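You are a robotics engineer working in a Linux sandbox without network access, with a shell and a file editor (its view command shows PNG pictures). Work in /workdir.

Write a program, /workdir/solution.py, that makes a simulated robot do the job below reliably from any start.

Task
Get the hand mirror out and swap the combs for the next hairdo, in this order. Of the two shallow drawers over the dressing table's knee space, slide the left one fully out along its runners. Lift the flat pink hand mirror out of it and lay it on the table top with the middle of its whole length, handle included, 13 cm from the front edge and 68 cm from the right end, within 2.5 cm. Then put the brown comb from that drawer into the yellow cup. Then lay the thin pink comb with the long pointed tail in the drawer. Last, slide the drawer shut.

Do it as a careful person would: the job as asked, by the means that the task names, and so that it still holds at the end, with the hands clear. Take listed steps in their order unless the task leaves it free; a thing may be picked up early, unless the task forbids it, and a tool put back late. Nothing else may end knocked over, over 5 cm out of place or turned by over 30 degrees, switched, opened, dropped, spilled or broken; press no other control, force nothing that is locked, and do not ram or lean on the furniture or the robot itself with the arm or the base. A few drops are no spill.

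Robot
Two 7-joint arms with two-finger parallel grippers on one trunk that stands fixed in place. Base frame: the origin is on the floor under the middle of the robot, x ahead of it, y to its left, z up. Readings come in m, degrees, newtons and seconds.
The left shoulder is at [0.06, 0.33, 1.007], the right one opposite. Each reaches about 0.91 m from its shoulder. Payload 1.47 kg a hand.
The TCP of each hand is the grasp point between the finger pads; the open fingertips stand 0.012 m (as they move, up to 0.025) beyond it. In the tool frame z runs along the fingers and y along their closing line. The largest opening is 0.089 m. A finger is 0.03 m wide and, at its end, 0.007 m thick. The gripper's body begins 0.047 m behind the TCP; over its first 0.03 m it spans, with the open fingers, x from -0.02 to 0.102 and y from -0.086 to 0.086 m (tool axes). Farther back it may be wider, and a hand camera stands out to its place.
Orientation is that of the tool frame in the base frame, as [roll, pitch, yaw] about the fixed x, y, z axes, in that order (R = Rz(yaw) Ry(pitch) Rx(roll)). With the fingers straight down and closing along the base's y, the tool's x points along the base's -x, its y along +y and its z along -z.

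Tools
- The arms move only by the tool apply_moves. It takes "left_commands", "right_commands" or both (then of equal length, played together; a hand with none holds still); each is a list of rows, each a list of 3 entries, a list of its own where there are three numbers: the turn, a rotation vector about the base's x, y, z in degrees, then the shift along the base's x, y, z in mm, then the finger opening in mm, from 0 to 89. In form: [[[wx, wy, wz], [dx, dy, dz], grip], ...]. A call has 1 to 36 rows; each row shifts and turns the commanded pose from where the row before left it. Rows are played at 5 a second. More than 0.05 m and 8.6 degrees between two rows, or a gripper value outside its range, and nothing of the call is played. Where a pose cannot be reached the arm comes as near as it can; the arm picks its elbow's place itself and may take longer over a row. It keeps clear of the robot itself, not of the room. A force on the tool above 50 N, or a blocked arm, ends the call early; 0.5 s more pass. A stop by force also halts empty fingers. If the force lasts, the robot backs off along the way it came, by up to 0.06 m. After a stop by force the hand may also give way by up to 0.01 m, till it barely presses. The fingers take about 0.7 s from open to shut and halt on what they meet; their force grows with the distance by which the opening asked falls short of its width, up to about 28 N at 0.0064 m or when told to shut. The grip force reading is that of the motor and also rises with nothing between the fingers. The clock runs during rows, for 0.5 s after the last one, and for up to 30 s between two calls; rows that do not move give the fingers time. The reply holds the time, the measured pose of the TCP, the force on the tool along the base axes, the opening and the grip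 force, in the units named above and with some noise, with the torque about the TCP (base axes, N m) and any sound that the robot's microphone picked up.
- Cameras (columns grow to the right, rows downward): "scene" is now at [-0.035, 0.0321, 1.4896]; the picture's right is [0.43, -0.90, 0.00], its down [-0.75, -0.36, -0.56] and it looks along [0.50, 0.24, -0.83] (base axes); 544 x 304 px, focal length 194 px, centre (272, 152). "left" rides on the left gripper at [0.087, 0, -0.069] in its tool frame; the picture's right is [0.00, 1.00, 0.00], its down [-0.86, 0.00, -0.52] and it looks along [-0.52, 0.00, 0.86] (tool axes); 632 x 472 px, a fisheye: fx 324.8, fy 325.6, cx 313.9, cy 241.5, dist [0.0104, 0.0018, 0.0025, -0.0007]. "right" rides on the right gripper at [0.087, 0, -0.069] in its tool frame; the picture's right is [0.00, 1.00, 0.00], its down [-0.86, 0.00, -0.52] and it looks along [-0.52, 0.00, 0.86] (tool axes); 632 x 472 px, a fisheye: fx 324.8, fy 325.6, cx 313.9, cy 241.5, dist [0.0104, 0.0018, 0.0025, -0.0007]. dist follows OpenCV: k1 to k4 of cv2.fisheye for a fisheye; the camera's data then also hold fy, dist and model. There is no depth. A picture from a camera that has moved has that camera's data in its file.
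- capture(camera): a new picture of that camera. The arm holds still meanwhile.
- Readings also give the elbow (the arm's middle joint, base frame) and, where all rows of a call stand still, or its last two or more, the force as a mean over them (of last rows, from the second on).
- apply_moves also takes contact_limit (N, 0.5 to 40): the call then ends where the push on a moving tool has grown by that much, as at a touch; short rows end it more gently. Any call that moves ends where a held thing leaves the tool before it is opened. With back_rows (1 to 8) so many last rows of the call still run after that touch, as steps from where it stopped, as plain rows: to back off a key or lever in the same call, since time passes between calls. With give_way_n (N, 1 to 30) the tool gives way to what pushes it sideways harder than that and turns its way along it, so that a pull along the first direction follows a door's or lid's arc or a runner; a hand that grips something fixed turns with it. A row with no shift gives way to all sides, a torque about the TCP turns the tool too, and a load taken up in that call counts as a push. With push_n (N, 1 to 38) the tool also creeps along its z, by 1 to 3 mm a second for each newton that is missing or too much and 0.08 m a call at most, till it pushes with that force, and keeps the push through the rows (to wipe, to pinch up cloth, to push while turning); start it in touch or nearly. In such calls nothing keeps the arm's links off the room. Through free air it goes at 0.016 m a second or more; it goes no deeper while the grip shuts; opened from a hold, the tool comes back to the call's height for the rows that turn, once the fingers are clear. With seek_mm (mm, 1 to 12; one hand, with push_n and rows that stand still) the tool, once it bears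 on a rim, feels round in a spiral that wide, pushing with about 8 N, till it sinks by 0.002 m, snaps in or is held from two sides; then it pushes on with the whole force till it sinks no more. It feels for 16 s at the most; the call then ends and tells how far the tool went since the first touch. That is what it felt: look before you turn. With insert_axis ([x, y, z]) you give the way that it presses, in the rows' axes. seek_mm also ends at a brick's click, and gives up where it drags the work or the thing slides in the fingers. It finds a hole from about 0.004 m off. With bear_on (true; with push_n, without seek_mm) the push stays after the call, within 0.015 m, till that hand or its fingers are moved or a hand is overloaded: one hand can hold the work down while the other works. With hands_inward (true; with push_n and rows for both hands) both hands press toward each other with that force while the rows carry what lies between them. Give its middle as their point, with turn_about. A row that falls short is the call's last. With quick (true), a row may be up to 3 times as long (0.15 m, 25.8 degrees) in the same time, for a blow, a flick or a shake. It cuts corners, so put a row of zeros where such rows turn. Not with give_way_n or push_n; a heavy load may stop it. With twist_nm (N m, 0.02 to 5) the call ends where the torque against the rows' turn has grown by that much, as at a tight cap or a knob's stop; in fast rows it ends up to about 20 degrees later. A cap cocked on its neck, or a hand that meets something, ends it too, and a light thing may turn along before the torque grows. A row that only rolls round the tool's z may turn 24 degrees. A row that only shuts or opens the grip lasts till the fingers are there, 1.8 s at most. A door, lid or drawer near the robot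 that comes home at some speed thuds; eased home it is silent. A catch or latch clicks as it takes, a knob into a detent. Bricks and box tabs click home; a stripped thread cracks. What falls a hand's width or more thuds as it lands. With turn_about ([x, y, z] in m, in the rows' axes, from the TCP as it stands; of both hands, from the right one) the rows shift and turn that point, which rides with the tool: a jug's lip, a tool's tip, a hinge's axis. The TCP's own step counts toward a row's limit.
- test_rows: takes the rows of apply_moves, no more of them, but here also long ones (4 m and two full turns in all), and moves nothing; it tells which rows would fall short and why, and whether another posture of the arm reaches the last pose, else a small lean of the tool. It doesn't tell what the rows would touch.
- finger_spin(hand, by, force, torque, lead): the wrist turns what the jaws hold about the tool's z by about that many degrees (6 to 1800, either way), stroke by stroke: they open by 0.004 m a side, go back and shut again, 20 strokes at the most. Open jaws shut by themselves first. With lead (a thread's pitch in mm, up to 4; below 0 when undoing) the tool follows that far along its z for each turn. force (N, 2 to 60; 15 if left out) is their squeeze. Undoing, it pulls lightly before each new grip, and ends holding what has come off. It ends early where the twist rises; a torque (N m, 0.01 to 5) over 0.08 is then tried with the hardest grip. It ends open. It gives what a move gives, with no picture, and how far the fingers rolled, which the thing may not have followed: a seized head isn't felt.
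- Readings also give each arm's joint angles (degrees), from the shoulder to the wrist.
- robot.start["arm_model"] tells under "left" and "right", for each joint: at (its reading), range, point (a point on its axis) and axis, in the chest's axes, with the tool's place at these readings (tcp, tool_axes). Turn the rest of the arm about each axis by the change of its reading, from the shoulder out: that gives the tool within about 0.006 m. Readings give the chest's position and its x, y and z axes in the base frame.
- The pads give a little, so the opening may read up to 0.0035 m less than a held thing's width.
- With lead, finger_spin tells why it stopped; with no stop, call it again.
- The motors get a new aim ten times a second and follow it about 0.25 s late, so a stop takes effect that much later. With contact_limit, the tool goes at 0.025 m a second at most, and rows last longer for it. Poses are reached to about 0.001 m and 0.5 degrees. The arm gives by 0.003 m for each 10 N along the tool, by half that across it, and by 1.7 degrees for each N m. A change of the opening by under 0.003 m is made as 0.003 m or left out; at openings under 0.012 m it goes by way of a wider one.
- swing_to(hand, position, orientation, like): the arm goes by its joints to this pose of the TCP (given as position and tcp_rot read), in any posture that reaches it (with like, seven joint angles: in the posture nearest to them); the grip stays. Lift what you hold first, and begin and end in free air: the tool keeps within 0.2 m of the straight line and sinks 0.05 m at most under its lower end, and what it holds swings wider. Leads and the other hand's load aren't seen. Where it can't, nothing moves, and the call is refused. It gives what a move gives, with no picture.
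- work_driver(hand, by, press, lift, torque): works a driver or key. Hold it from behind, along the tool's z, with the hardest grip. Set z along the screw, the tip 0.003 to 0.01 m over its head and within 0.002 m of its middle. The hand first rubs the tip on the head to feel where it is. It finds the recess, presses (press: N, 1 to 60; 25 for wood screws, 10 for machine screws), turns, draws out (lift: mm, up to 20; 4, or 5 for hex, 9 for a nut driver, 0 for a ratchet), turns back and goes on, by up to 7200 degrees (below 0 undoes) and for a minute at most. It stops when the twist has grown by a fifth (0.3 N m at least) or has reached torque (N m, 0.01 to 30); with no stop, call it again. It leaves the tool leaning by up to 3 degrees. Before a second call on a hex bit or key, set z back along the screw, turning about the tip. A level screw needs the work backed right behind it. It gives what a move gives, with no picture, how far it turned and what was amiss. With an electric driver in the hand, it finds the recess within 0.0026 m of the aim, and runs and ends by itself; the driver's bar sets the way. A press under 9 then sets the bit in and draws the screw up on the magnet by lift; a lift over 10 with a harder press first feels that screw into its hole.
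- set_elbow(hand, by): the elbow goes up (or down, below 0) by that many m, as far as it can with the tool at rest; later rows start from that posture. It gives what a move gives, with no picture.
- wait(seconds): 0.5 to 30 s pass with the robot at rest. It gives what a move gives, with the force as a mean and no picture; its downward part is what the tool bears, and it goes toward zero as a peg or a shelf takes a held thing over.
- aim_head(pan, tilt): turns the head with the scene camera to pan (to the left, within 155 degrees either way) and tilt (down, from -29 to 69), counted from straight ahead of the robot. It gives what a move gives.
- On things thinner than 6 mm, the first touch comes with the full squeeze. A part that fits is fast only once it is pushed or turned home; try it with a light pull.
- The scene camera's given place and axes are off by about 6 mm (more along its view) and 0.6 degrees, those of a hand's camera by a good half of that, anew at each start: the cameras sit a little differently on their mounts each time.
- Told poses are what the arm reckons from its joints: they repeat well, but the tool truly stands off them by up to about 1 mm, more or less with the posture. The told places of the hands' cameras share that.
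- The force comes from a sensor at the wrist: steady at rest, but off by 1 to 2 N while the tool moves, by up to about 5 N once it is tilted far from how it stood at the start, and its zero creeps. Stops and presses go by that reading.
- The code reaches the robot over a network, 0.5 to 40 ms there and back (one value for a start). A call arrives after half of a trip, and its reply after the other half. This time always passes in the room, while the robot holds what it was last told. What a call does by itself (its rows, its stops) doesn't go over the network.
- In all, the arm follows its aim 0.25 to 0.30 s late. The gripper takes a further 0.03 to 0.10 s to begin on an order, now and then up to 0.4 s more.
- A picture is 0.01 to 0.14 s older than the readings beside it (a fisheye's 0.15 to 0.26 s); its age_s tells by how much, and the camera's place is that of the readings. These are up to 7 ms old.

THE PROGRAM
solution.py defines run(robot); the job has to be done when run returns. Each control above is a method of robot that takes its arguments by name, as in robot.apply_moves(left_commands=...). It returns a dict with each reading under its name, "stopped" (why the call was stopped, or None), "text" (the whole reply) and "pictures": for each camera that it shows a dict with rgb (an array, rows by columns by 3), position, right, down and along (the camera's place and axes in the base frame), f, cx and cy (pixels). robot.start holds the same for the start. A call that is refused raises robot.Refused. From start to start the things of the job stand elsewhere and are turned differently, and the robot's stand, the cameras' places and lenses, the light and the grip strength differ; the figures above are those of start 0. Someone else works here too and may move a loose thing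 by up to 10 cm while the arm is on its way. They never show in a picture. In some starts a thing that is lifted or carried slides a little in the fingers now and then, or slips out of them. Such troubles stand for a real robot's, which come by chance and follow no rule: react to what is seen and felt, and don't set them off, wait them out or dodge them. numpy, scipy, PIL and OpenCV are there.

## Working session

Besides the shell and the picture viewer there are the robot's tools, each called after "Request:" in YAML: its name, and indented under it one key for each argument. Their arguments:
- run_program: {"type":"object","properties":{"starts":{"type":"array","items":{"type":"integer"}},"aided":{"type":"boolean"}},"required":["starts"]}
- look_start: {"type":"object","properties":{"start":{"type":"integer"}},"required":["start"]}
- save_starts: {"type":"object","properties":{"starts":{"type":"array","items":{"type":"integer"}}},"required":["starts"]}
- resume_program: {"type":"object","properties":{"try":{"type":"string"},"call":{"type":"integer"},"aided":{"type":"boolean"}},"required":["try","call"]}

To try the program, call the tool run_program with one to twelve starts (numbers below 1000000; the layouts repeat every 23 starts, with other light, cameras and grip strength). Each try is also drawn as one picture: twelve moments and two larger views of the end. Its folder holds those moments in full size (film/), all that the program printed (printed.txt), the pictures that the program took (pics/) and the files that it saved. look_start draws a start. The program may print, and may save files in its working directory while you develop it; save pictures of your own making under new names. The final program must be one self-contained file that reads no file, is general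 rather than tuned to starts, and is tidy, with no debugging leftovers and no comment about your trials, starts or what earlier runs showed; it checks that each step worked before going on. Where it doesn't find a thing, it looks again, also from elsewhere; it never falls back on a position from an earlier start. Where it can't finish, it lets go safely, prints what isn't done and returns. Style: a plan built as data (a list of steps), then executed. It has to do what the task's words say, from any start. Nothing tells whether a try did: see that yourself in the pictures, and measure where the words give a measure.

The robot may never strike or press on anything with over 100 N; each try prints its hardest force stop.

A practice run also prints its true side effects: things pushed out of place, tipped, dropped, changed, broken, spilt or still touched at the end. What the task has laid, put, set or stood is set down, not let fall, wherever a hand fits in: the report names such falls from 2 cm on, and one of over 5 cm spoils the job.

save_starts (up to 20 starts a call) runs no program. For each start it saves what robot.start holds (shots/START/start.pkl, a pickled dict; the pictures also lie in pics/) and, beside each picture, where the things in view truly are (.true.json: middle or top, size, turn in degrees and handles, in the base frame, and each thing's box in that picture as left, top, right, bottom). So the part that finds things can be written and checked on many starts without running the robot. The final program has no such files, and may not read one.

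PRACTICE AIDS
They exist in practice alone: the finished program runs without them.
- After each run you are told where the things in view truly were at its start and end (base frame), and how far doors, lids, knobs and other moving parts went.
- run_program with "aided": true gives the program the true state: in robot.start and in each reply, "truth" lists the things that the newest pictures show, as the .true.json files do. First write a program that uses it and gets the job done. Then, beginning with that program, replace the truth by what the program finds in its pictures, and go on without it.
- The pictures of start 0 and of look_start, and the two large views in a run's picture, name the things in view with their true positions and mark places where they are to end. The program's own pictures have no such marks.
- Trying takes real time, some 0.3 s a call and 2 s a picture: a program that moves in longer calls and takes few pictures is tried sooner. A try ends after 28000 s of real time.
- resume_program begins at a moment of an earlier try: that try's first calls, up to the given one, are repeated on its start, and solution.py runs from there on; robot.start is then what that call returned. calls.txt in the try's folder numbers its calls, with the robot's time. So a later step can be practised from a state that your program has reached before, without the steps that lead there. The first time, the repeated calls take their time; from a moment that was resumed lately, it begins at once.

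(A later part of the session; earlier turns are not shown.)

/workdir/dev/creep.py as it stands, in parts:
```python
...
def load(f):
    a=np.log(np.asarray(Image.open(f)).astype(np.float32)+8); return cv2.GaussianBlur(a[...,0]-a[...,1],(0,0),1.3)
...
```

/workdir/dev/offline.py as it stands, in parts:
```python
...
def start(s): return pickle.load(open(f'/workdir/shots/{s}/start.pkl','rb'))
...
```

View /workdir/runs/034_start49/film.png

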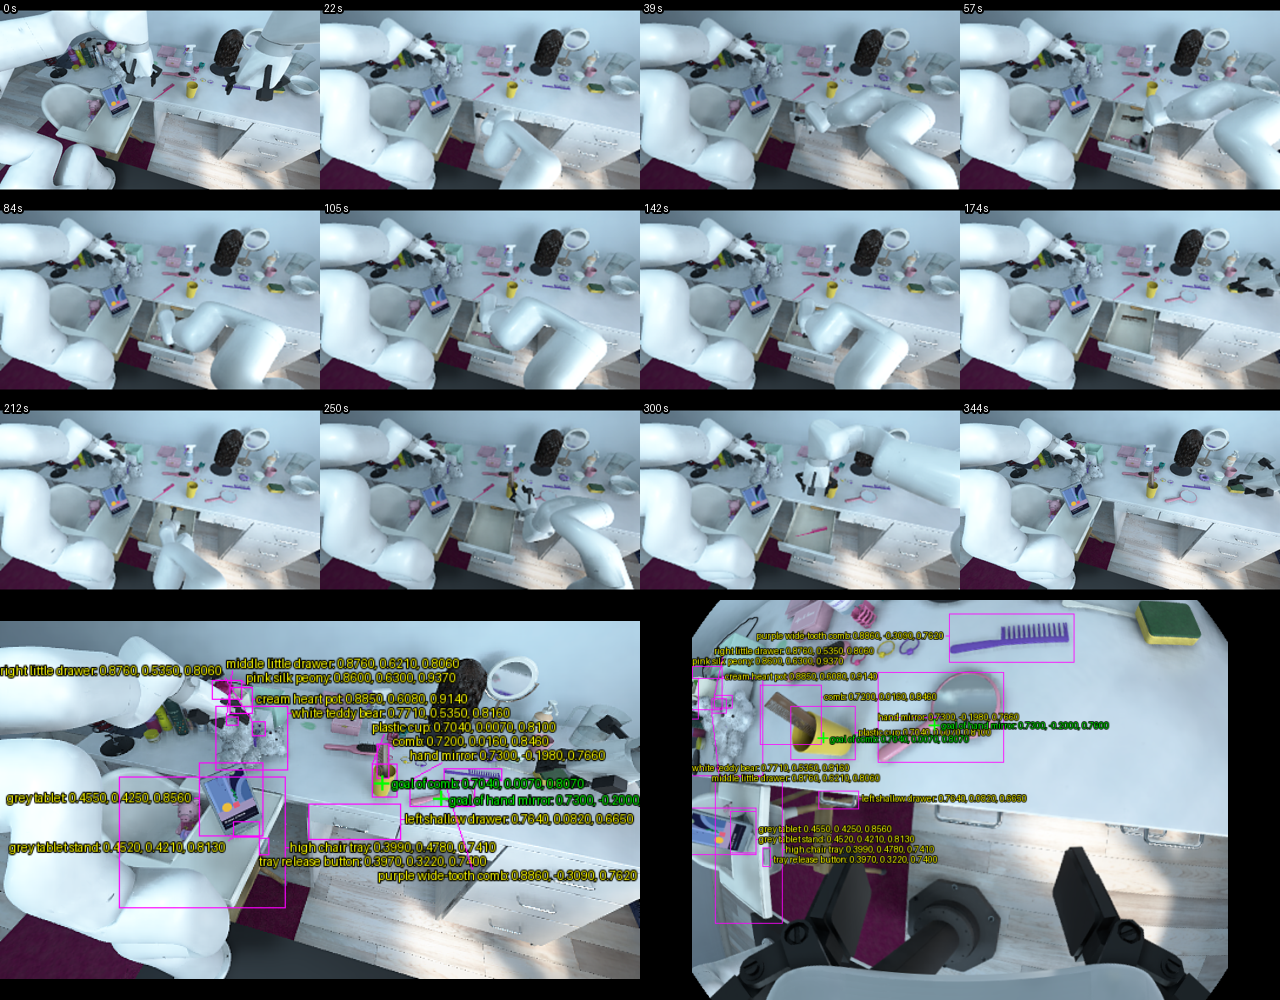

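Request:
run_program:
  starts: [18,69,70,71,75,77,80,82,91]
  aided: true

```text
start 18: the program ran to its end; ended at 455 s after 271 calls; force stops 0; side effects: none; picture: runs/035_start18/film.png
truly, at the start (base frame, m): left shallow drawer middle [0.814, 0.082, 0.665], slid to 0.0 (shut 0.0, open 0.32); dressing table front strip top [0.78, -0.3, 0.76], turned -90.0 degrees; plastic cup middle [0.782, 0.122, 0.81], turned 112.0 degrees; pink tail comb middle [0.848, 0.18, 0.762], turned 90.0 degrees; tablet power button middle [0.559, 0.423, 0.951], slid to -0.0 (shut 0.0, open 0.001); grey tablet middle [0.505, 0.425, 0.856], turned -39.0 degrees; tray release button middle [0.447, 0.322, 0.74], slid to -0.0 (shut 0.0, open 0.006); grey tablet stand middle [0.502, 0.421, 0.813], turned -39.0 degrees; high chair tray middle [0.449, 0.478, 0.741], slid to 0.0 (shut 0.0, open 0.07)
truly, at the end (base frame, m): left shallow drawer middle [0.814, 0.082, 0.665], slid to 0.0 (shut 0.0, open 0.32); hand mirror middle [0.783, -0.196, 0.766], turned -29.0 degrees; dressing table front strip top [0.78, -0.3, 0.76], turned -90.0 degrees; comb middle [0.795, 0.135, 0.846], turned -136.0 degrees; plastic cup middle [0.782, 0.122, 0.81], turned 112.0 degrees; pink tail comb middle [0.844, 0.082, 0.652], turned 91.0 degrees; grey tablet middle [0.505, 0.425, 0.856], turned -39.0 degrees; grey tablet stand middle [0.502, 0.421, 0.813], turned -39.0 degrees; white teddy bear middle [0.821, 0.535, 0.816]; pink silk peony middle [0.91, 0.63, 0.937], turned -63.0 degrees; high chair tray middle [0.449, 0.478, 0.741], slid to 0.0 (shut 0.0, open 0.07); tray release button middle [0.447, 0.322, 0.74], slid to -0.0 (shut 0.0, open 0.006); cream heart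 pot middle [0.935, 0.608, 0.914], turned -90.0 degrees; right little drawer middle [0.926, 0.535, 0.806], slid to 0.0 (shut 0.0, open 0.052); purple wide-tooth comb middle [0.936, -0.309, 0.762], turned -87.0 degrees; middle little drawer middle [0.925, 0.621, 0.806], slid to 0.0 (shut 0.0, open 0.052)
truly, parts that move: left shallow drawer slides from 0 (shut) to 320 (open) mm: 0 at the start, 0 to 320 on the way, 0 at the end; tablet power button slides from 0 (shut) to 1 (open) mm: -0 at the start, -0 to -0 on the way, -0 at the end; tray release button slides from 0 (shut) to 6 (open) mm: -0 at the start, -0 to -0 on the way, -0 at the end; high chair tray slides from 0 (shut) to 70 (open) mm: 0 at the start, 0 to 0 on the way, 0 at the end; right little drawer slides from 0 (shut) to 52 (open) mm: 0 at the start, 0 to 0 on the way, 0 at the end; middle little drawer slides from 0 (shut) to 52 (open) mm: 0 at the start, 0 to 0 on the way, 0 at the end; right shallow drawer slides from 0 (shut) to 320 (open) mm: 0 at the start, 0 to 0 on the way, 0 at the end; spray trigger turns from 0 (shut) to 18 (open) degrees: -0 at the start, -0 to -0 on the way, -0 at the end
Trying to put the brown comb into the yellow cup: stopped in row 4 (right hand): the held thing left the tool; the commanded pose is now the measured one.
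Trying to lay the tail comb in the drawer: stopped in row 5 (left hand): the held thing left the tool; the commanded pose is now the measured one.
The job is done.

start 69: the program ran to its end; ended at 325 s after 182 calls; force stops 0; side effects: none; picture: runs/035_start69/film.png
truly, at the start (base frame, m): left shallow drawer middle [0.764, 0.182, 0.665], slid to 0.0 (shut 0.0, open 0.32); dressing table front strip top [0.73, -0.2, 0.76], turned -90.0 degrees; plastic cup middle [0.643, 0.124, 0.81], turned 57.0 degrees; pink tail comb middle [0.758, 0.15, 0.762], turned 72.0 degrees; tablet power button middle [0.51, 0.523, 0.951], slid to -0.0 (shut 0.0, open 0.001); grey tablet middle [0.455, 0.525, 0.856], turned -40.0 degrees; tray release button middle [0.397, 0.422, 0.74], slid to -0.0 (shut 0.0, open 0.006); grey tablet stand middle [0.452, 0.521, 0.813], turned -40.0 degrees
truly, at the end (base frame, m): left shallow drawer middle [0.764, 0.182, 0.665], slid to 0.0 (shut 0.0, open 0.32); hand mirror middle [0.732, -0.099, 0.766], turned -29.0 degrees; dressing table front strip top [0.73, -0.2, 0.76], turned -90.0 degrees; comb middle [0.657, 0.136, 0.846], turned -141.0 degrees; plastic cup middle [0.643, 0.124, 0.81], turned 57.0 degrees; pink tail comb middle [0.795, 0.181, 0.652], turned 90.0 degrees; grey tablet middle [0.455, 0.525, 0.856], turned -40.0 degrees; grey tablet stand middle [0.452, 0.521, 0.813], turned -40.0 degrees; white teddy bear middle [0.771, 0.635, 0.816]; pink silk peony middle [0.86, 0.73, 0.937], turned -63.0 degrees; high chair tray middle [0.399, 0.578, 0.741], slid to 0.0 (shut 0.0, open 0.07); tray release button middle [0.397, 0.422, 0.74], slid to -0.0 (shut 0.0, open 0.006); cream heart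 pot middle [0.885, 0.708, 0.914], turned -90.0 degrees; right little drawer middle [0.876, 0.635, 0.806], slid to 0.0 (shut 0.0, open 0.052); purple wide-tooth comb middle [0.886, -0.209, 0.762], turned -87.0 degrees; middle little drawer middle [0.876, 0.721, 0.806], slid to 0.0 (shut 0.0, open 0.052)
truly, parts that move: left shallow drawer slides from 0 (shut) to 320 (open) mm: 0 at the start, 0 to 320 on the way, 0 at the end; tablet power button slides from 0 (shut) to 1 (open) mm: -0 at the start, -0 to -0 on the way, -0 at the end; tray release button slides from 0 (shut) to 6 (open) mm: -0 at the start, -0 to -0 on the way, -0 at the end; high chair tray slides from 0 (shut) to 70 (open) mm: 0 at the start, 0 to 0 on the way, 0 at the end; right little drawer slides from 0 (shut) to 52 (open) mm: 0 at the start, 0 to 0 on the way, 0 at the end; middle little drawer slides from 0 (shut) to 52 (open) mm: 0 at the start, 0 to 0 on the way, 0 at the end; right shallow drawer slides from 0 (shut) to 320 (open) mm: 0 at the start, 0 to 0 on the way, 0 at the end; clip box lid turns from 0 (shut) to 105 (open) degrees: -0 at the start, -0 to -0 on the way, -0 at the end
The job is done.

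start 70: the program ran to its end; ended at 300 s after 175 calls; force stops 0; side effects: none; picture: runs/035_start70/film.png
truly, at the start (base frame, m): left shallow drawer middle [0.764, 0.082, 0.665], slid to 0.0 (shut 0.0, open 0.32); dressing table front strip top [0.73, -0.3, 0.76], turned -90.0 degrees; plastic cup middle [0.749, 0.18, 0.81], turned 10.0 degrees; pink tail comb middle [0.65, 0.062, 0.762], turned -112.0 degrees; tablet power button middle [0.51, 0.423, 0.951], slid to -0.0 (shut 0.0, open 0.001); grey tablet middle [0.455, 0.425, 0.856], turned -40.0 degrees; grey tablet stand middle [0.452, 0.421, 0.813], turned -40.0 degrees; tray release button middle [0.397, 0.322, 0.74], slid to -0.0 (shut 0.0, open 0.006); high chair tray middle [0.399, 0.478, 0.741], slid to 0.0 (shut 0.0, open 0.07)
truly, at the end (base frame, m): left shallow drawer middle [0.764, 0.082, 0.665], slid to 0.0 (shut 0.0, open 0.32); hand mirror middle [0.731, -0.197, 0.766], turned -60.0 degrees; dressing table front strip top [0.73, -0.3, 0.76], turned -90.0 degrees; comb middle [0.764, 0.191, 0.846], turned 37.0 degrees; plastic cup middle [0.749, 0.18, 0.81], turned 10.0 degrees; pink tail comb middle [0.795, 0.076, 0.652], turned -88.0 degrees; grey tablet middle [0.455, 0.425, 0.856], turned -40.0 degrees; grey tablet stand middle [0.452, 0.421, 0.813], turned -40.0 degrees; white teddy bear middle [0.771, 0.535, 0.816]; pink silk peony middle [0.86, 0.63, 0.937], turned -63.0 degrees; high chair tray middle [0.399, 0.478, 0.741], slid to 0.0 (shut 0.0, open 0.07); tray release button middle [0.397, 0.322, 0.74], slid to -0.0 (shut 0.0, open 0.006); cream heart pot middle [0.885, 0.608, 0.914], turned -90.0 degrees; right little drawer middle [0.876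, 0.535, 0.806], slid to 0.0 (shut 0.0, open 0.052); purple wide-tooth comb middle [0.886, -0.309, 0.762], turned -87.0 degrees; middle little drawer middle [0.876, 0.621, 0.806], slid to 0.0 (shut 0.0, open 0.052)
truly, parts that move: left shallow drawer slides from 0 (shut) to 320 (open) mm: 0 at the start, 0 to 320 on the way, 0 at the end; tablet power button slides from 0 (shut) to 1 (open) mm: -0 at the start, -0 to -0 on the way, -0 at the end; tray release button slides from 0 (shut) to 6 (open) mm: -0 at the start, -0 to -0 on the way, -0 at the end; high chair tray slides from 0 (shut) to 70 (open) mm: 0 at the start, 0 to 0 on the way, 0 at the end; right little drawer slides from 0 (shut) to 52 (open) mm: 0 at the start, 0 to 0 on the way, 0 at the end; middle little drawer slides from 0 (shut) to 52 (open) mm: 0 at the start, 0 to 0 on the way, 0 at the end; right shallow drawer slides from 0 (shut) to 320 (open) mm: 0 at the start, 0 to 0 on the way, 0 at the end; spray trigger turns from 0 (shut) to 18 (open) degrees: -0 at the start, -0 to -0 on the way, -0 at the end
The job is done.

start 71: the program ran to its end; ended at 286 s after 199 calls; force stops 0; side effects: hand mirror was dropped, not set down; hand mirror was let fall 7 cm into its place; picture: runs/035_start71/film.png
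truly, at the start (base frame, m): left shallow drawer middle [0.814, 0.032, 0.665], slid to 0.0 (shut 0.0, open 0.32); dressing table front strip top [0.78, -0.35, 0.76], turned -90.0 degrees; plastic cup middle [0.828, 0.004, 0.81], turned 119.0 degrees; pink tail comb middle [0.759, 0.176, 0.762], turned 43.0 degrees; grey tablet middle [0.505, 0.375, 0.856], turned -39.0 degrees; tray release button middle [0.447, 0.272, 0.74], slid to -0.0 (shut 0.0, open 0.006); grey tablet stand middle [0.502, 0.371, 0.813], turned -39.0 degrees
truly, at the end (base frame, m): left shallow drawer middle [0.494, 0.032, 0.665], slid to 0.3199 (shut 0.0, open 0.32); hand mirror middle [0.48, 0.094, 0.691], turned -90.0 degrees; dressing table front strip top [0.78, -0.35, 0.76], turned -90.0 degrees; comb middle [0.646, -0.055, 0.652], turned -176.0 degrees; plastic cup middle [0.828, 0.004, 0.81], turned 119.0 degrees; pink tail comb middle [0.759, 0.176, 0.762], turned 43.0 degrees; left shallow drawer tray top [0.552, 0.033, 0.65], turned -90.0 degrees; grey tablet middle [0.505, 0.375, 0.856], turned -39.0 degrees; grey tablet stand middle [0.502, 0.371, 0.813], turned -39.0 degrees; white teddy bear middle [0.821, 0.485, 0.816]; pink silk peony middle [0.91, 0.58, 0.937], turned -63.0 degrees; high chair tray middle [0.449, 0.428, 0.741], slid to 0.0 (shut 0.0, open 0.07); cream heart pot middle [0.935, 0.558, 0.914], turned -90.0 degrees; tray release button middle [0.447, 0.272, 0.74], slid to -0.0 (shut 0.0, open 0.006); right little drawer middle [0.926, 0.485, 0.806], slid to 0.0 (shut 0.0, open 0.052); purple wide-tooth comb middle [0.936, -0.359, 0.762], turned -87.0 degrees
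truly, parts that move: left shallow drawer slides from 0 (shut) to 320 (open) mm: 0 at the start, 0 to 320 on the way, 319.9 at the end; tray release button slides from 0 (shut) to 6 (open) mm: -0 at the start, -0 to -0 on the way, -0 at the end; high chair tray slides from 0 (shut) to 70 (open) mm: 0 at the start, 0 to 0 on the way, 0 at the end; right little drawer slides from 0 (shut) to 52 (open) mm: 0 at the start, 0 to 0 on the way, 0 at the end; tablet power button slides from 0 (shut) to 1 (open) mm: -0 at the start, -0 to -0 on the way, -0 at the end; middle little drawer slides from 0 (shut) to 52 (open) mm: 0 at the start, 0 to 0 on the way, 0 at the end; right shallow drawer slides from 0 (shut) to 320 (open) mm: 0 at the start, 0 to 0 on the way, 0 at the end; spray trigger turns from 0 (shut) to 18 (open) degrees: -0 at the start, -0 to -0 on the way, -0 at the end
Trying to lay the hand mirror on the table top: stopped in row 15 (right hand): the held thing left the tool; the commanded pose is now the measured one.
Trying to lay the hand mirror on the table top: the hands cannot get at the hand mirror.
Trying to lay the hand mirror on the table top: the hands cannot get at the hand mirror.
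Trying to lay the hand mirror on the table top: the hands cannot get at the hand mirror.
Trying to lay the hand mirror on the table top: the hands cannot get at the hand mirror.
Trying to lay the hand mirror on the table top: the hands cannot get at the hand mirror.
Trying to lay the hand mirror on the table top: the hands cannot get at the hand mirror.
Not done: lay the hand mirror on the table top; put the brown comb into the yellow cup; lay the tail comb in the drawer; slide the drawer shut; take the hands clear.

start 75: the program ran to its end; ended at 307 s after 173 calls; force stops 0; side effects: none; picture: runs/035_start75/film.png
truly, at the start (base frame, m): left shallow drawer middle [0.764, 0.082, 0.665], slid to 0.0 (shut 0.0, open 0.32); dressing table front strip top [0.73, -0.3, 0.76], turned -90.0 degrees; plastic cup middle [0.696, -0.031, 0.81], turned 174.0 degrees; pink tail comb middle [0.717, 0.222, 0.762], turned -117.0 degrees; tablet power button middle [0.51, 0.423, 0.951], slid to -0.0 (shut 0.0, open 0.001); grey tablet middle [0.455, 0.425, 0.856], turned -40.0 degrees; tray release button middle [0.397, 0.322, 0.74], slid to -0.0 (shut 0.0, open 0.006); grey tablet stand middle [0.452, 0.421, 0.813], turned -40.0 degrees
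truly, at the end (base frame, m): left shallow drawer middle [0.764, 0.082, 0.665], slid to 0.0 (shut 0.0, open 0.32); hand mirror middle [0.731, -0.2, 0.766], turned -60.0 degrees; dressing table front strip top [0.73, -0.3, 0.76], turned -90.0 degrees; comb middle [0.713, -0.022, 0.846], turned -151.0 degrees; plastic cup middle [0.696, -0.031, 0.81], turned 174.0 degrees; pink tail comb middle [0.794, 0.08, 0.652], turned -89.0 degrees; grey tablet middle [0.455, 0.425, 0.856], turned -40.0 degrees; grey tablet stand middle [0.452, 0.421, 0.813], turned -40.0 degrees; white teddy bear middle [0.771, 0.535, 0.816]; pink silk peony middle [0.86, 0.63, 0.937], turned -63.0 degrees; high chair tray middle [0.399, 0.478, 0.741], slid to 0.0 (shut 0.0, open 0.07); cream heart pot middle [0.885, 0.608, 0.914], turned -90.0 degrees; tray release button middle [0.397, 0.322, 0.74], slid to -0.0 (shut 0.0, open 0.006); right little drawer middle [0.876, 0.535, 0.806], slid to 0.0 (shut 0.0, open 0.052); purple wide-tooth comb middle [0.886, -0.309, 0.762], turned -87.0 degrees; middle little drawer middle [0.876, 0.621, 0.806], slid to 0.0 (shut 0.0, open 0.052)
truly, parts that move: left shallow drawer slides from 0 (shut) to 320 (open) mm: 0 at the start, 0 to 320 on the way, 0 at the end; tablet power button slides from 0 (shut) to 1 (open) mm: -0 at the start, -0 to -0 on the way, -0 at the end; tray release button slides from 0 (shut) to 6 (open) mm: -0 at the start, -0 to -0 on the way, -0 at the end; high chair tray slides from 0 (shut) to 70 (open) mm: 0 at the start, 0 to 0 on the way, 0 at the end; right little drawer slides from 0 (shut) to 52 (open) mm: 0 at the start, 0 to 0 on the way, 0 at the end; middle little drawer slides from 0 (shut) to 52 (open) mm: 0 at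 the start, 0 to 0 on the way, 0 at the end; right shallow drawer slides from 0 (shut) to 320 (open) mm: 0 at the start, 0 to 0 on the way, 0 at the end; clip box lid turns from 0 (shut) to 105 (open) degrees: -0 at the start, -0 to -0 on the way, -0 at the end
The job is done.

start 77: the program ran to its end; ended at 302 s after 181 calls; force stops 0; side effects: none; picture: runs/035_start77/film.png
truly, at the start (base frame, m): left shallow drawer middle [0.764, 0.132, 0.665], slid to 0.0 (shut 0.0, open 0.32); dressing table front strip top [0.73, -0.25, 0.76], turned -90.0 degrees; plastic cup middle [0.768, 0.043, 0.81], turned -20.0 degrees; pink tail comb middle [0.679, 0.291, 0.762], turned 169.0 degrees; tablet power button middle [0.51, 0.473, 0.951], slid to -0.0 (shut 0.0, open 0.001); grey tablet middle [0.455, 0.475, 0.856], turned -40.0 degrees; grey tablet stand middle [0.452, 0.471, 0.813], turned -40.0 degrees; tray release button middle [0.397, 0.372, 0.74], slid to -0.0 (shut 0.0, open 0.006)
truly, at the end (base frame, m): left shallow drawer middle [0.764, 0.132, 0.665], slid to 0.0 (shut 0.0, open 0.32); hand mirror middle [0.731, -0.15, 0.766], turned -60.0 degrees; dressing table front strip top [0.73, -0.25, 0.76], turned -90.0 degrees; comb middle [0.783, 0.053, 0.846], turned -147.0 degrees; plastic cup middle [0.768, 0.043, 0.81], turned -20.0 degrees; pink tail comb middle [0.794, 0.13, 0.652], turned 90.0 degrees; grey tablet middle [0.455, 0.475, 0.856], turned -40.0 degrees; grey tablet stand middle [0.452, 0.471, 0.813], turned -40.0 degrees; white teddy bear middle [0.771, 0.585, 0.816]; pink silk peony middle [0.86, 0.68, 0.937], turned -63.0 degrees; high chair tray middle [0.399, 0.528, 0.741], slid to 0.0 (shut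 0.0, open 0.07); cream heart pot middle [0.885, 0.658, 0.914], turned -90.0 degrees; tray release button middle [0.397, 0.372, 0.74], slid to -0.0 (shut 0.0, open 0.006); right little drawer middle [0.876, 0.585, 0.806], slid to 0.0 (shut 0.0, open 0.052); purple wide-tooth comb middle [0.886, -0.259, 0.762], turned -87.0 degrees; middle little drawer middle [0.876, 0.671, 0.806], slid to 0.0 (shut 0.0, open 0.052)
truly, parts that move: left shallow drawer slides from 0 (shut) to 320 (open) mm: 0 at the start, 0 to 320 on the way, 0 at the end; tablet power button slides from 0 (shut) to 1 (open) mm: -0 at the start, -0 to -0 on the way, -0 at the end; tray release button slides from 0 (shut) to 6 (open) mm: -0 at the start, -0 to -0 on the way, -0 at the end; high chair tray slides from 0 (shut) to 70 (open) mm: 0 at the start, 0 to 0 on the way, 0 at the end; right little drawer slides from 0 (shut) to 52 (open) mm: 0 at the start, 0 to 0 on the way, 0 at the end; middle little drawer slides from 0 (shut) to 52 (open) mm: 0 at the start, 0 to 0 on the way, 0 at the end; right shallow drawer slides from 0 (shut) to 320 (open) mm: 0 at the start, 0 to 0 on the way, 0 at the end; clip box lid turns from 0 (shut) to 105 (open) degrees: -0 at the start, -0 to -0 on the way, -0 at the end
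The job is done.

start 80: the program ran to its end; ended at 205 s after 118 calls; force stops 0; side effects: none; picture: runs/035_start80/film.png
truly, at the start (base frame, m): left shallow drawer middle [0.814, 0.082, 0.665], slid to 0.0 (shut 0.0, open 0.32); dressing table front strip top [0.78, -0.3, 0.76], turned -90.0 degrees; plastic cup middle [0.832, 0.124, 0.81], turned -33.0 degrees; pink tail comb middle [0.763, 0.222, 0.762], turned -178.0 degrees; grey tablet middle [0.505, 0.425, 0.856], turned -40.0 degrees; grey tablet stand middle [0.502, 0.421, 0.813], turned -40.0 degrees; tray release button middle [0.447, 0.322, 0.74], slid to -0.0 (shut 0.0, open 0.006)
truly, at the end (base frame, m): left shallow drawer middle [0.494, 0.082, 0.665], slid to 0.32 (shut 0.0, open 0.32); hand mirror middle [0.778, -0.199, 0.766], turned -30.0 degrees; dressing table front strip top [0.78, -0.3, 0.76], turned -90.0 degrees; comb middle [0.85, 0.127, 0.846], turned -170.0 degrees; plastic cup middle [0.832, 0.124, 0.81], turned -33.0 degrees; pink tail comb middle [0.763, 0.222, 0.762], turned -178.0 degrees; left shallow drawer tray top [0.552, 0.082, 0.65], turned -90.0 degrees; tablet power button middle [0.56, 0.423, 0.951], slid to -0.0 (shut 0.0, open 0.001); grey tablet middle [0.505, 0.425, 0.856], turned -40.0 degrees; hairbrush middle [0.951, 0.145, 0.78], turned -82.0 degrees; pink hair bobble middle [0.925, 0.0, 0.764], turned -80.0 degrees; pink elastic middle [0.941, 0.003, 0.763]; grey tablet stand middle [0.502, 0.421, 0.813], turned -40.0 degrees; yellow hair bobble middle [0.93, -0.065, 0.764], turned -105.0 degrees; white teddy bear middle [0.821, 0.535, 0.816]; yellow elastic middle [0.946, -0.069, 0.763]
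truly, parts that move: left shallow drawer slides from 0 (shut) to 320 (open) mm: 0 at the start, 0 to 320 on the way, 320 at the end; tray release button slides from 0 (shut) to 6 (open) mm: -0 at the start, -0 to -0 on the way, -0 at the end; high chair tray slides from 0 (shut) to 70 (open) mm: 0 at the start, 0 to 0 on the way, 0 at the end; right little drawer slides from 0 (shut) to 52 (open) mm: 0 at the start, 0 to 0 on the way, 0 at the end; tablet power button slides from 0 (shut) to 1 (open) mm: -0 at the start, -0 to -0 on the way, -0 at the end; middle little drawer slides from 0 (shut) to 52 (open) mm: 0 at the start, 0 to 0 on the way, 0 at the end; right shallow drawer slides from 0 (shut) to 320 (open) mm: 0 at the start, 0 to 0 on the way, 0 at the end; spray trigger turns from 0 (shut) to 18 (open) degrees: -0 at the start, -0 to -0 on the way, -0 at the end
Trying to put the brown comb into the yellow cup: the right arm did not get where it was sent.
Trying to let go: the right arm cannot rise.
Trying to let go: the right arm cannot rise.
Trying to let go: the right arm cannot rise.
Trying to let go: the right arm cannot rise.
Not done: put the brown comb into the yellow cup; lay the tail comb in the drawer; slide the drawer shut; take the hands clear.

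start 82: the program ran to its end; ended at 313 s after 188 calls; force stops 0; side effects: none; picture: runs/035_start82/film.png
truly, at the start (base frame, m): left shallow drawer middle [0.764, 0.082, 0.665], slid to 0.0 (shut 0.0, open 0.32); dressing table front strip top [0.73, -0.3, 0.76], turned -90.0 degrees; plastic cup middle [0.722, -0.003, 0.81], turned -122.0 degrees; pink tail comb middle [0.697, 0.121, 0.762], turned -32.0 degrees; tablet power button middle [0.51, 0.423, 0.951], slid to -0.0 (shut 0.0, open 0.001); grey tablet middle [0.455, 0.425, 0.856], turned -40.0 degrees; grey tablet stand middle [0.452, 0.421, 0.813], turned -40.0 degrees; tray release button middle [0.397, 0.322, 0.74], slid to -0.0 (shut 0.0, open 0.006)
truly, at the end (base frame, m): left shallow drawer middle [0.764, 0.082, 0.665], slid to 0.0 (shut 0.0, open 0.32); hand mirror middle [0.732, -0.201, 0.766], turned -60.0 degrees; dressing table front strip top [0.73, -0.3, 0.76], turned -90.0 degrees; comb middle [0.738, 0.006, 0.846], turned -148.0 degrees; plastic cup middle [0.722, -0.003, 0.81], turned -122.0 degrees; pink tail comb middle [0.774, 0.081, 0.652], turned -60.0 degrees; grey tablet middle [0.455, 0.425, 0.856], turned -40.0 degrees; grey tablet stand middle [0.452, 0.421, 0.813], turned -40.0 degrees; white teddy bear middle [0.771, 0.535, 0.816]; pink silk peony middle [0.86, 0.63, 0.937], turned -63.0 degrees; high chair tray middle [0.399, 0.478, 0.741], slid to 0.0 (shut 0.0, open 0.07); tray release button middle [0.397, 0.322, 0.74], slid to -0.0 (shut 0.0, open 0.006); cream heart pot middle [0.885, 0.608, 0.914], turned -90.0 degrees; right little drawer middle [0.876, 0.535, 0.806], slid to 0.0 (shut 0.0, open 0.052); purple wide-tooth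 comb middle [0.886, -0.309, 0.762], turned -87.0 degrees; middle little drawer middle [0.876, 0.621, 0.806], slid to 0.0 (shut 0.0, open 0.052)
truly, parts that move: left shallow drawer slides from 0 (shut) to 320 (open) mm: 0 at the start, 0 to 320 on the way, 0 at the end; tablet power button slides from 0 (shut) to 1 (open) mm: -0 at the start, -0 to -0 on the way, -0 at the end; tray release button slides from 0 (shut) to 6 (open) mm: -0 at the start, -0 to -0 on the way, -0 at the end; high chair tray slides from 0 (shut) to 70 (open) mm: 0 at the start, 0 to 0 on the way, 0 at the end; right little drawer slides from 0 (shut) to 52 (open) mm: 0 at the start, 0 to 0 on the way, 0 at the end; middle little drawer slides from 0 (shut) to 52 (open) mm: 0 at the start, 0 to 0 on the way, 0 at the end; right shallow drawer slides from 0 (shut) to 320 (open) mm: 0 at the start, 0 to 0 on the way, 0 at the end; clip box lid turns from 0 (shut) to 105 (open) degrees: -0 at the start, -0 to -0 on the way, -0 at the end
Trying to lay the tail comb in the drawer: the tail comb is not between the fingers.
The job is done.

start 91: the program ran to its end; ended at 285 s after 165 calls; force stops 0; side effects: none; picture: runs/035_start91/film.png
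truly, at the start (base frame, m): left shallow drawer middle [0.764, 0.082, 0.665], slid to 0.0 (shut 0.0, open 0.32); dressing table front strip top [0.73, -0.3, 0.76], turned -90.0 degrees; plastic cup middle [0.684, 0.041, 0.81], turned 5.0 degrees; pink tail comb middle [0.708, 0.256, 0.762], turned -92.0 degrees; tablet power button middle [0.51, 0.423, 0.951], slid to -0.0 (shut 0.0, open 0.001); grey tablet middle [0.455, 0.425, 0.856], turned -40.0 degrees; tray release button middle [0.397, 0.322, 0.74], slid to -0.0 (shut 0.0, open 0.006); grey tablet stand middle [0.452, 0.421, 0.813], turned -40.0 degrees
truly, at the end (base frame, m): left shallow drawer middle [0.764, 0.082, 0.665], slid to 0.0 (shut 0.0, open 0.32); hand mirror middle [0.73, -0.197, 0.766], turned -60.0 degrees; dressing table front strip top [0.73, -0.3, 0.76], turned -90.0 degrees; comb middle [0.699, 0.051, 0.846], turned -147.0 degrees; plastic cup middle [0.683, 0.041, 0.81], turned 5.0 degrees; pink tail comb middle [0.794, 0.079, 0.652], turned -90.0 degrees; grey tablet middle [0.455, 0.425, 0.856], turned -40.0 degrees; grey tablet stand middle [0.452, 0.421, 0.813], turned -40.0 degrees; white teddy bear middle [0.771, 0.535, 0.816]; pink silk peony middle [0.86, 0.63, 0.937], turned -63.0 degrees; high chair tray middle [0.399, 0.478, 0.741], slid to 0.0 (shut 0.0, open 0.07); cream heart pot middle [0.885, 0.608, 0.914], turned -90.0 degrees; tray release button middle [0.397, 0.322, 0.74], slid to -0.0 (shut 0.0, open 0.006); right little drawer middle [0.876, 0.535, 0.806], slid to 0.0 (shut 0.0, open 0.052); purple wide-tooth comb middle [0.886, -0.309, 0.762], turned -87.0 degrees; middle little drawer middle [0.876, 0.621, 0.806], slid to 0.0 (shut 0.0, open 0.052)
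truly, parts that move: left shallow drawer slides from 0 (shut) to 320 (open) mm: 0 at the start, 0 to 320 on the way, 0 at the end; tablet power button slides from 0 (shut) to 1 (open) mm: -0 at the start, -0 to -0 on the way, -0 at the end; tray release button slides from 0 (shut) to 6 (open) mm: -0 at the start, -0 to -0 on the way, -0 at the end; high chair tray slides from 0 (shut) to 70 (open) mm: 0 at the start, 0 to 0 on the way, 0 at the end; right little drawer slides from 0 (shut) to 52 (open) mm: 0 at the start, 0 to 0 on the way, 0 at the end; middle little drawer slides from 0 (shut) to 52 (open) mm: 0 at the start, 0 to 0 on the way, 0 at the end; right shallow drawer slides from 0 (shut) to 320 (open) mm: 0 at the start, 0 to 0 on the way, 0 at the end; clip box lid turns from 0 (shut) to 105 (open) degrees: -0 at the start, -0 to -0 on the way, -0 at the end
The job is done.
```

```bash
cd /workdir; ./L 035_start71 "STEP lay the hand" 200 | grep -B7 -A14 "row 15" | grep -v "^SETB\|capture left\|^ cup" | cut -c1-175 | head -24; echo; ./L 035_start80 "dip " 200 | cut -c1-175 | tail -26
```

```text
 action Grasp right [-0.171 0.0193 0.6739 -90. 0. 0. ] Pinch(along=-0.02, across=0.0, width=0.022, heading=0, lean=0, cost=0.0) None
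44 r t83.8 [-0.1711 0.0186 0.7084] [-90. 0. -0.] F [0.0, -0.5, -0.2] o 0.038 0.1 q [80, 52, -43, 101, 48, 46, 103] ez 1.16 
45 r t85.6 [-0.1706 0.0197 0.6801] [-90. 0. -0.] F [-0.3, 0.0, 0.1] o 0.038 0.0 q [78, 56, -40, 100, 50, 44, 102] ez 1.14 lim3 
46 r t87.4 [-0.1709 0.0203 0.6746] [-90. 0. 0.] F [0.1, 0.3, 0.2] o 0.038 0.1 q [78, 56, -40, 100, 50, 43, 102] ez 1.14 lim3 TOUCH7
 touch True [0.0001 0.001 0.0007 0.1005 0.2 0.3 ]
47 r t88.2 [-0.171 0.0201 0.6746] [-90. 0. 0.] F [0.0, 0.3, 0.4] o 0.038 0.2 q [78, 56, -40, 100, 50, 43, 102] ez 1.14 
48 r t89.3 [-0.1709 0.0199 0.6754] [-90. 0. 0.] F [-1.2, -0.2, 3.1] o 0.0216 28.2 q [78, 56, -40, 100, 50, 43, 102] ez 1.14 
49 r t92.6 [-0.1717 0.0204 0.8065] [-90. 0. 0.] F [0.0, -0.2, -0.3] o 0.0 22.8 q [85, 42, -51, 102, 39, 55, 108] ez 1.20 stopped in row 15 (right hand): the held thing left th
51 r t94.6 [-0.1717 0.0204 0.8065] [-90. 0. 0.] F [0.1, -0.2, -0.1] o 0.014 0.0 q [85, 42, -51, 102, 39, 55, 108] ez 1.20 
52 r t95.9 [-0.1719 0.0207 0.8465] [-90. 0. 0.] F [-0.2, -0.3, -0.4] o 0.014 0.0 q [87, 38, -54, 101, 36, 59, 110] ez 1.22 
53 r t97.7 [-0.1725 0.0212 1.0503] [-90. 0. 0.] F [0.0, 0.5, -0.5] o 0.014 0.1 q [87, 29, -61, 80, 25, 86, 117] ez 1.25 
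54 swing r t101.5 [-0.0201 -0.45 1.0501] [0. 30. 22.] F [-0.1, -0.1, 0.0] o 0.014 0.1 q [-48, 3, 30, 110, 38, 49, -38] ez 1.30 
55 r t102.8 [-0.02 -0.45 1.0502] [0. 30. 22.] F [-0.1, 0.0, 0.0] o 0.0889 0.1 q [-47, 3, 30, 110, 38, 49, -38] ez 1.30 
57 capture right | hand mirror [-0.1689 0.062 0.691 ] -90.0 18 | comb [-0.0029 -0.087 0.652 ] -176.0 0 | pink tail comb [0.1101 0.144 0.762 ] 43.0 0 | plastic cup [0.1791 -0.0
 find hand mirror [0.058 -0.249 0.766] 5.4 likeness 0.14 contrast 0.05
58 swing r t107.8 [-0.1682 0.0004 1.0497] [-180. 0. 0.] F [-0.2, -0.6, 0.1] o 0.0889 0.0 q [29, 16, 14, 84, -4, 81, -137] ez 1.27 
59 r t109.3 [-0.1681 -0.0009 0.8806] [-180. -0. -0.] F [-0.3, 0.2, -0.1] o 0.0889 0.1 q [28, 22, 14, 104, -7, 55, -135] ez 1.26 
61 capture right | hand mirror [-0.1689 0.062 0.691 ] -90.0 18 | comb [-0.0029 -0.087 0.652 ] -176.0 0 | pink tail comb [0.1101 0.144 0.762 ] 43.0 0 | plastic cup [0.1791 -0.0
 find hand mirror [-0.156 0.0698 0.656 ] -93.0 likeness 0.54 contrast 0.52
62 r t112.5 [-0.1897 0.0007 0.7999] [170. 0. 0.] F [-0.6, -0.1, -0.2] o 0.0889 0.0 q [32, 26, 10, 112, -7, 43, -123] ez 1.25 
64 capture right | hand mirror [-0.1689 0.062 0.691 ] -90.0 18 | comb [-0.0029 -0.087 0.652 ] -176.0 0 | pink tail comb [0.1101 0.144 0.762 ] 43.0 0 | plastic cup [0.1791 -0.0
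 find hand mirror [-0.1515 0.0623 0.656 ] -103.8 likeness 0.53 contrast 0.51

 load est [0.1888 0.0449 0.972 ] sag 0.0 true [0.19 0.0443 0.972 ] 85
100 capture left | hand mirror [0.1302 -0.28 0.766 ] -30.0 0 | comb [0.19 0.0443 0.972 ] -153.0 85 | pink tail comb [0.1137 0.141 0.762 ] -178.0 0 | plastic cup [0.183 0.0432 
 cup [0.186 0.042] 0.85 0.01
 dip right [0.171 0.0392 0.9145 15.5986 102. 0. ]
101 r t183.1 [0.1713 0.0388 1.0341] [15. 102. 0.] F [0.1, -2.0, -1.4] o 0.0399 27.6 q [46, 109, -132, 45, 60, -2, 75] ez 0.94 
102 r t190.2 [0.1715 0.0385 0.9142] [15. 102. 0.] F [0.2, -1.7, -0.4] o 0.0399 27.7 q [48, 117, -138, 49, 12, 2, 131] ez 0.91 lim2 TOUCH32
 dipped True [0.0005 -0.0007 -0.0003 -0.2335 -0.0026 0.3784]
104 capture right | hand mirror [0.1302 -0.28 0.766 ] -30.0 0 | comb [0.191 0.0443 0.851 ] -160.0 85 | pink tail comb [0.1137 0.141 0.762 ] -178.0 0 | plastic cup [0.183 0.043
 yellow beside the comb 0.9824184 2053.0
105 r t192.2 [0.1713 0.0389 0.9142] [16. 102. -0.] F [0.3, -2.0, -1.2] o 0.0559 0.1 q [48, 117, -138, 49, 12, 2, 131] ez 0.91 
106 r t193.6 [0.1409 0.0309 0.9075] [16. 102. -0.] F [0.3, -2.0, -1.4] o 0.0559 0.0 q [62, 118, -127, 62, -44, -2, 177] ez 0.90 
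 miss [0.0544 0.0158 0.012 0.1913 -0.2008 -0.147 ]
SETBACK put the brown comb into the yellow cup the right arm did not get where it was sent
108 r t195.3 [0.1381 0.0309 0.9068] [15. 102. -0.] F [0.1, -2.0, -1.2] o 0.0559 0.1 q [63, 118, -125, 62, -43, -2, 175] ez 0.90 
109 r t196.4 [0.1187 0.0401 0.9071] [15. 102. -0.] F [-0.2, -1.5, -1.1] o 0.0559 0.0 q [68, 118, -122, 67, -44, -3, 173] ez 0.89 
SETBACK let go the right arm cannot rise
111 r t198.2 [0.1156 0.0383 0.906 ] [15. 102. -0.] F [0.4, -2.9, -1.4] o 0.0559 0.1 q [69, 118, -121, 68, -45, -3, 173] ez 0.89 
112 r t199.2 [0.1117 0.0384 0.9086] [14. 102. 1.] F [0.3, -1.9, -1.5] o 0.0559 0.1 q [71, 118, -120, 70, -45, -3, 173] ez 0.89 
SETBACK let go the right arm cannot rise
114 r t201.1 [0.1036 0.0376 0.9072] [13. 101. 0.] F [0.1, -2.1, -1.3] o 0.0559 0.0 q [73, 118, -118, 72, -46, -3, 173] ez 0.89 
115 r t202.1 [0.0941 0.0364 0.9077] [12. 101. 0.] F [-0.3, -1.9, -1.6] o 0.0559 0.0 q [75, 119, -117, 75, -47, -4, 173] ez 0.89 
SETBACK let go the right arm cannot rise
117 r t204.1 [0.0852 0.0365 0.9057] [12. 101. 0.] F [0.1, -1.8, -1.3] o 0.0559 0.2 q [78, 118, -114, 77, -51, -3, 175] ez 0.89 
118 r t204.9 [0.0784 0.0323 0.9116] [12. 101. 1.] F [-0.1, -2.4, -0.8] o 0.0559 0.1 q [80, 118, -114, 79, -52, -4, 176] ez 0.89 
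SETBACK let go the right arm cannot rise
cpu 8.416873647000001
```

```bash
cd /workdir && ./L 035_start80 "STEP put the brown" 200 | grep -E "^[0-9]+ (swing )?r t" | sed -E 's/ F \[[^]]*\]//' | cut -c1-135 | head -24; python3 - <<'EOF'
import pickle
s=pickle.load(open('shots/0/start.pkl','rb'))
for side in ('right','left'):
    m=s['arm_model'][side]
    print(side, m if not isinstance(m,dict) else {k:(v if k!='joints' else '') for k,v in m.items()})
    for j in m.get('joints',[]): print(j)
EOF
for r in runs/03[045]_*; do echo $r $(grep -B1 "dipped" $r/log.txt | grep -o " [lr] t\|q \[.*ez [0-9.]*" | tail -2); done
```

```text
69 swing r t129.5 [-0.1742 -0.0063 1.0499] [-180. -0. -0.] o 0.0885 0.0 q [38, 21, 8, 76, -3, 83, -134] ez 1.26 
70 r t131.2 [-0.1684 -0.0001 0.8795] [-180. 0. 0.] o 0.0885 0.1 q [37, 28, 9, 95, -5, 58, -132] ez 1.24 
73 r t134.8 [-0.1685 0.0002 0.88 ] [-180. 0. 0.] o 0.0125 0.1 q [37, 28, 9, 95, -5, 58, -132] ez 1.24 
74 r t142.6 [-0.0901 -0.003 0.7324] [-0. 45. 0.] o 0.0125 0.0 q [94, 69, -50, 106, 45, 2, 33] ez 1.08 
75 r t143.3 [-0.0903 -0.0025 0.7327] [-0. 45. 0.] o 0.0125 0.1 q [95, 69, -50, 106, 45, 2, 33] ez 1.08 
80 r t147.5 [-0.0865 -0.0009 0.7324] [0. 45. 0.] o 0.0125 0.1 q [94, 69, -49, 106, 44, 2, 32] ez 1.08 
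81 r t150.4 [-0.0443 -0.001 0.6903] [0. 45. 0.] o 0.0125 0.1 q [85, 76, -46, 95, 43, 2, 33] ez 1.04 lim5 
82 r t152.6 [-0.044 -0.0001 0.6818] [-0. 45. 0.] o 0.0125 0.0 q [85, 78, -46, 94, 44, 2, 34] ez 1.03 lim3 TOUCH8
83 r t156.0 [-0.1047 -0.0009 0.7105] [-0. 45. 0.] o 0.0125 0.0 q [96, 71, -48, 107, 45, 1, 35] ez 1.07 
84 r t161.0 [-0.1024 0.0604 0.7347] [95. 17. -0.] o 0.0125 0.1 q [33, 52, 11, 83, 10, 36, -64] ez 1.15 
85 r t162.1 [-0.1024 0.0604 0.7349] [95. 17. -0.] o 0.0555 0.0 q [33, 52, 11, 83, 10, 36, -64] ez 1.15 
90 r t166.2 [-0.0992 0.0608 0.7098] [95. 17. -0.] o 0.0555 0.0 q [33, 56, 11, 81, 10, 34, -64] ez 1.13 
91 r t167.9 [-0.0995 0.0605 0.6806] [95. 17. -0.] o 0.0555 0.0 q [33, 60, 11, 80, 9, 32, -64] ez 1.11 lim3 
92 r t169.6 [-0.0998 0.0604 0.6754] [95. 17. -0.] o 0.0555 0.0 q [33, 60, 11, 80, 9, 32, -64] ez 1.11 lim3 TOUCH6
93 r t170.4 [-0.1 0.0604 0.6764] [95. 17. -0.] o 0.0555 0.2 q [33, 60, 11, 80, 9, 32, -64] ez 1.11 
94 r t171.5 [-0.0996 0.0612 0.6775] [95. 17. -0.] o 0.0399 27.8 q [33, 60, 10, 79, 9, 32, -64] ez 1.11 
95 r t173.5 [-0.1 0.0608 0.7362] [95. 17. -0.] o 0.0399 27.7 q [33, 53, 11, 82, 8, 36, -62] ez 1.14 
96 r t180.0 [0.1696 0.0402 1.0344] [16. 102. -1.] o 0.0399 28.0 q [47, 109, -129, 45, 61, -3, 71] ez 0.94 
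101 r t183.1 [0.1713 0.0388 1.0341] [15. 102. 0.] o 0.0399 27.6 q [46, 109, -132, 45, 60, -2, 75] ez 0.94 
102 r t190.2 [0.1715 0.0385 0.9142] [15. 102. 0.] o 0.0399 27.7 q [48, 117, -138, 49, 12, 2, 131] ez 0.91 lim2 TOUCH32
105 r t192.2 [0.1713 0.0389 0.9142] [16. 102. -0.] o 0.0559 0.1 q [48, 117, -138, 49, 12, 2, 131] ez 0.91 
106 r t193.6 [0.1409 0.0309 0.9075] [16. 102. -0.] o 0.0559 0.0 q [62, 118, -127, 62, -44, -2, 177] ez 0.90 
108 r t195.3 [0.1381 0.0309 0.9068] [15. 102. -0.] o 0.0559 0.1 q [63, 118, -125, 62, -43, -2, 175] ez 0.90 
109 r t196.4 [0.1187 0.0401 0.9071] [15. 102. -0.] o 0.0559 0.0 q [68, 118, -122, 67, -44, -3, 173] ez 0.89 
right {'at': [44.21, -13.31, -6.53, 100.83, -1.47, 92.49, -142.12], 'range': [[-175.0, 175.0], [-116.0, 118.0], [-175.0, 175.0], [-3.0, 181.0], [-175.0, 175.0], [-95.0, 178.0], [-175.0, 175.0]], 'point': [[0.06, -0.33, 0.0], [0.06, -0.33, 0.0], [0.0117, -0.377, 0.2851], [0.0522, -0.3459, 0.2971], [0.3213, -0.1398, 0.3888], [0.3213, -0.1398, 0.3888], [0.3812, -0.0932, 0.2917]], 'axis': [[0.0, 0.0, 1.0], [-0.6973, 0.7167, 0.0], [-0.165, -0.1605, 0.9731], [-0.6135, 0.7892, 0.0262], [0.7895, 0.6123, 0.0417], [-0.6129, 0.7902, 0.0006], [-0.0017, -0.0006, -1.0]], 'slides': [False, False, False, False, False, False, False], 'tcp': [0.3809, -0.0933, 0.1419], 'tool_axes': [[-1.0, 0.0014, 0.0017], [0.0014, 1.0, -0.0006], [-0.0017, -0.0006, -1.0]]}
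left {'at': [64.58, -42.18, -34.81, 121.26, -22.65, 94.97, -144.75], 'range': [[-175.0, 175.0], [-116.0, 118.0], [-175.0, 175.0], [-3.0, 181.0], [-175.0, 175.0], [-95.0, 178.0], [-175.0, 175.0]], 'point': [[0.06, 0.33, 0.0], [0.06, 0.33, 0.0], [-0.0244, 0.5077, 0.2171], [0.0163, 0.4917, 0.2461], [0.3071, 0.3227, 0.347], [0.3071, 0.3227, 0.347], [0.3692, 0.2788, 0.2501]], 'axis': [[0.0, 0.0, -1.0], [0.9032, 0.4292, 0.0], [0.2882, -0.6064, -0.7411], [0.56, 0.7345, -0.3832], [-0.8135, 0.575, -0.0867], [0.5772, 0.8166, 0.0005], [-0.0004, -0.0004, 1.0]], 'slides': [False, False, False, False, False, False, False], 'tcp': [0.3693, 0.2789, 0.1003], 'tool_axes': [[-1.0, 0.0001, -0.0004], [0.0001, 1.0, 0.0004], [0.0004, 0.0004, -1.0]]}
runs/030_start10
runs/030_start15 r t q [58, 65, -44, 108, 8, -68, 37] ez 1.10
runs/030_start16 r t q [13, 57, 19, 111, -6, -81, -15] ez 1.13
runs/030_start17 r t q [13, 109, 115, 49, -16, -7, -104] ez 0.93
runs/030_start18 r t q [24, 77, 22, 57, -2, -38, -19] ez 1.03
runs/030_start19 l t q [-19, 74, 47, 100, -17, -72, -40] ez 1.05
runs/030_start20 r t q [-4, 66, 38, 101, -9, -69, -31] ez 1.09
runs/030_start4 r t q [11, 67, 31, 98, -11, -74, -25] ez 1.08
runs/034_start10 r t q [20, 68, 10, 83, -4, -66, -7] ez 1.07
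runs/034_start20 r t q [10, 60, 18, 100, -5, -70, -14] ez 1.11
runs/034_start49 r t q [33, 63, -7, 95, 3, -74, 6] ez 1.09
runs/034_start61 r t q [25, 60, 1, 100, 0, -78, -1] ez 1.11
runs/034_start62 r t q [-5, 68, 42, 111, -15, -79, -35] ez 1.08
runs/034_start65 r t q [33, 92, 11, 34, -6, -42, -6] ez 0.95
runs/035_start18 r t q [33, 82, -2, 48, 1, -43, 2] ez 0.99
runs/035_start69 r t q [28, 62, 14, 94, -4, -68, -10] ez 1.10
runs/035_start70 r t q [26, 70, 32, 62, 24, -26, -50] ez 1.06
runs/035_start71
runs/035_start75 r t q [36, 61, -14, 102, 5, -78, 11] ez 1.10
runs/035_start77 r t q [21, 74, 14, 70, -5, -60, -10] ez 1.04
runs/035_start80 r t q [48, 117, -138, 49, 12, 2, 131] ez 0.91
runs/035_start82 r t q [29, 63, -3, 92, 1, -71, 2] ez 1.09
runs/035_start91 r t q [30, 60, 2, 98, -1, -71, -2] ez 1.11
```

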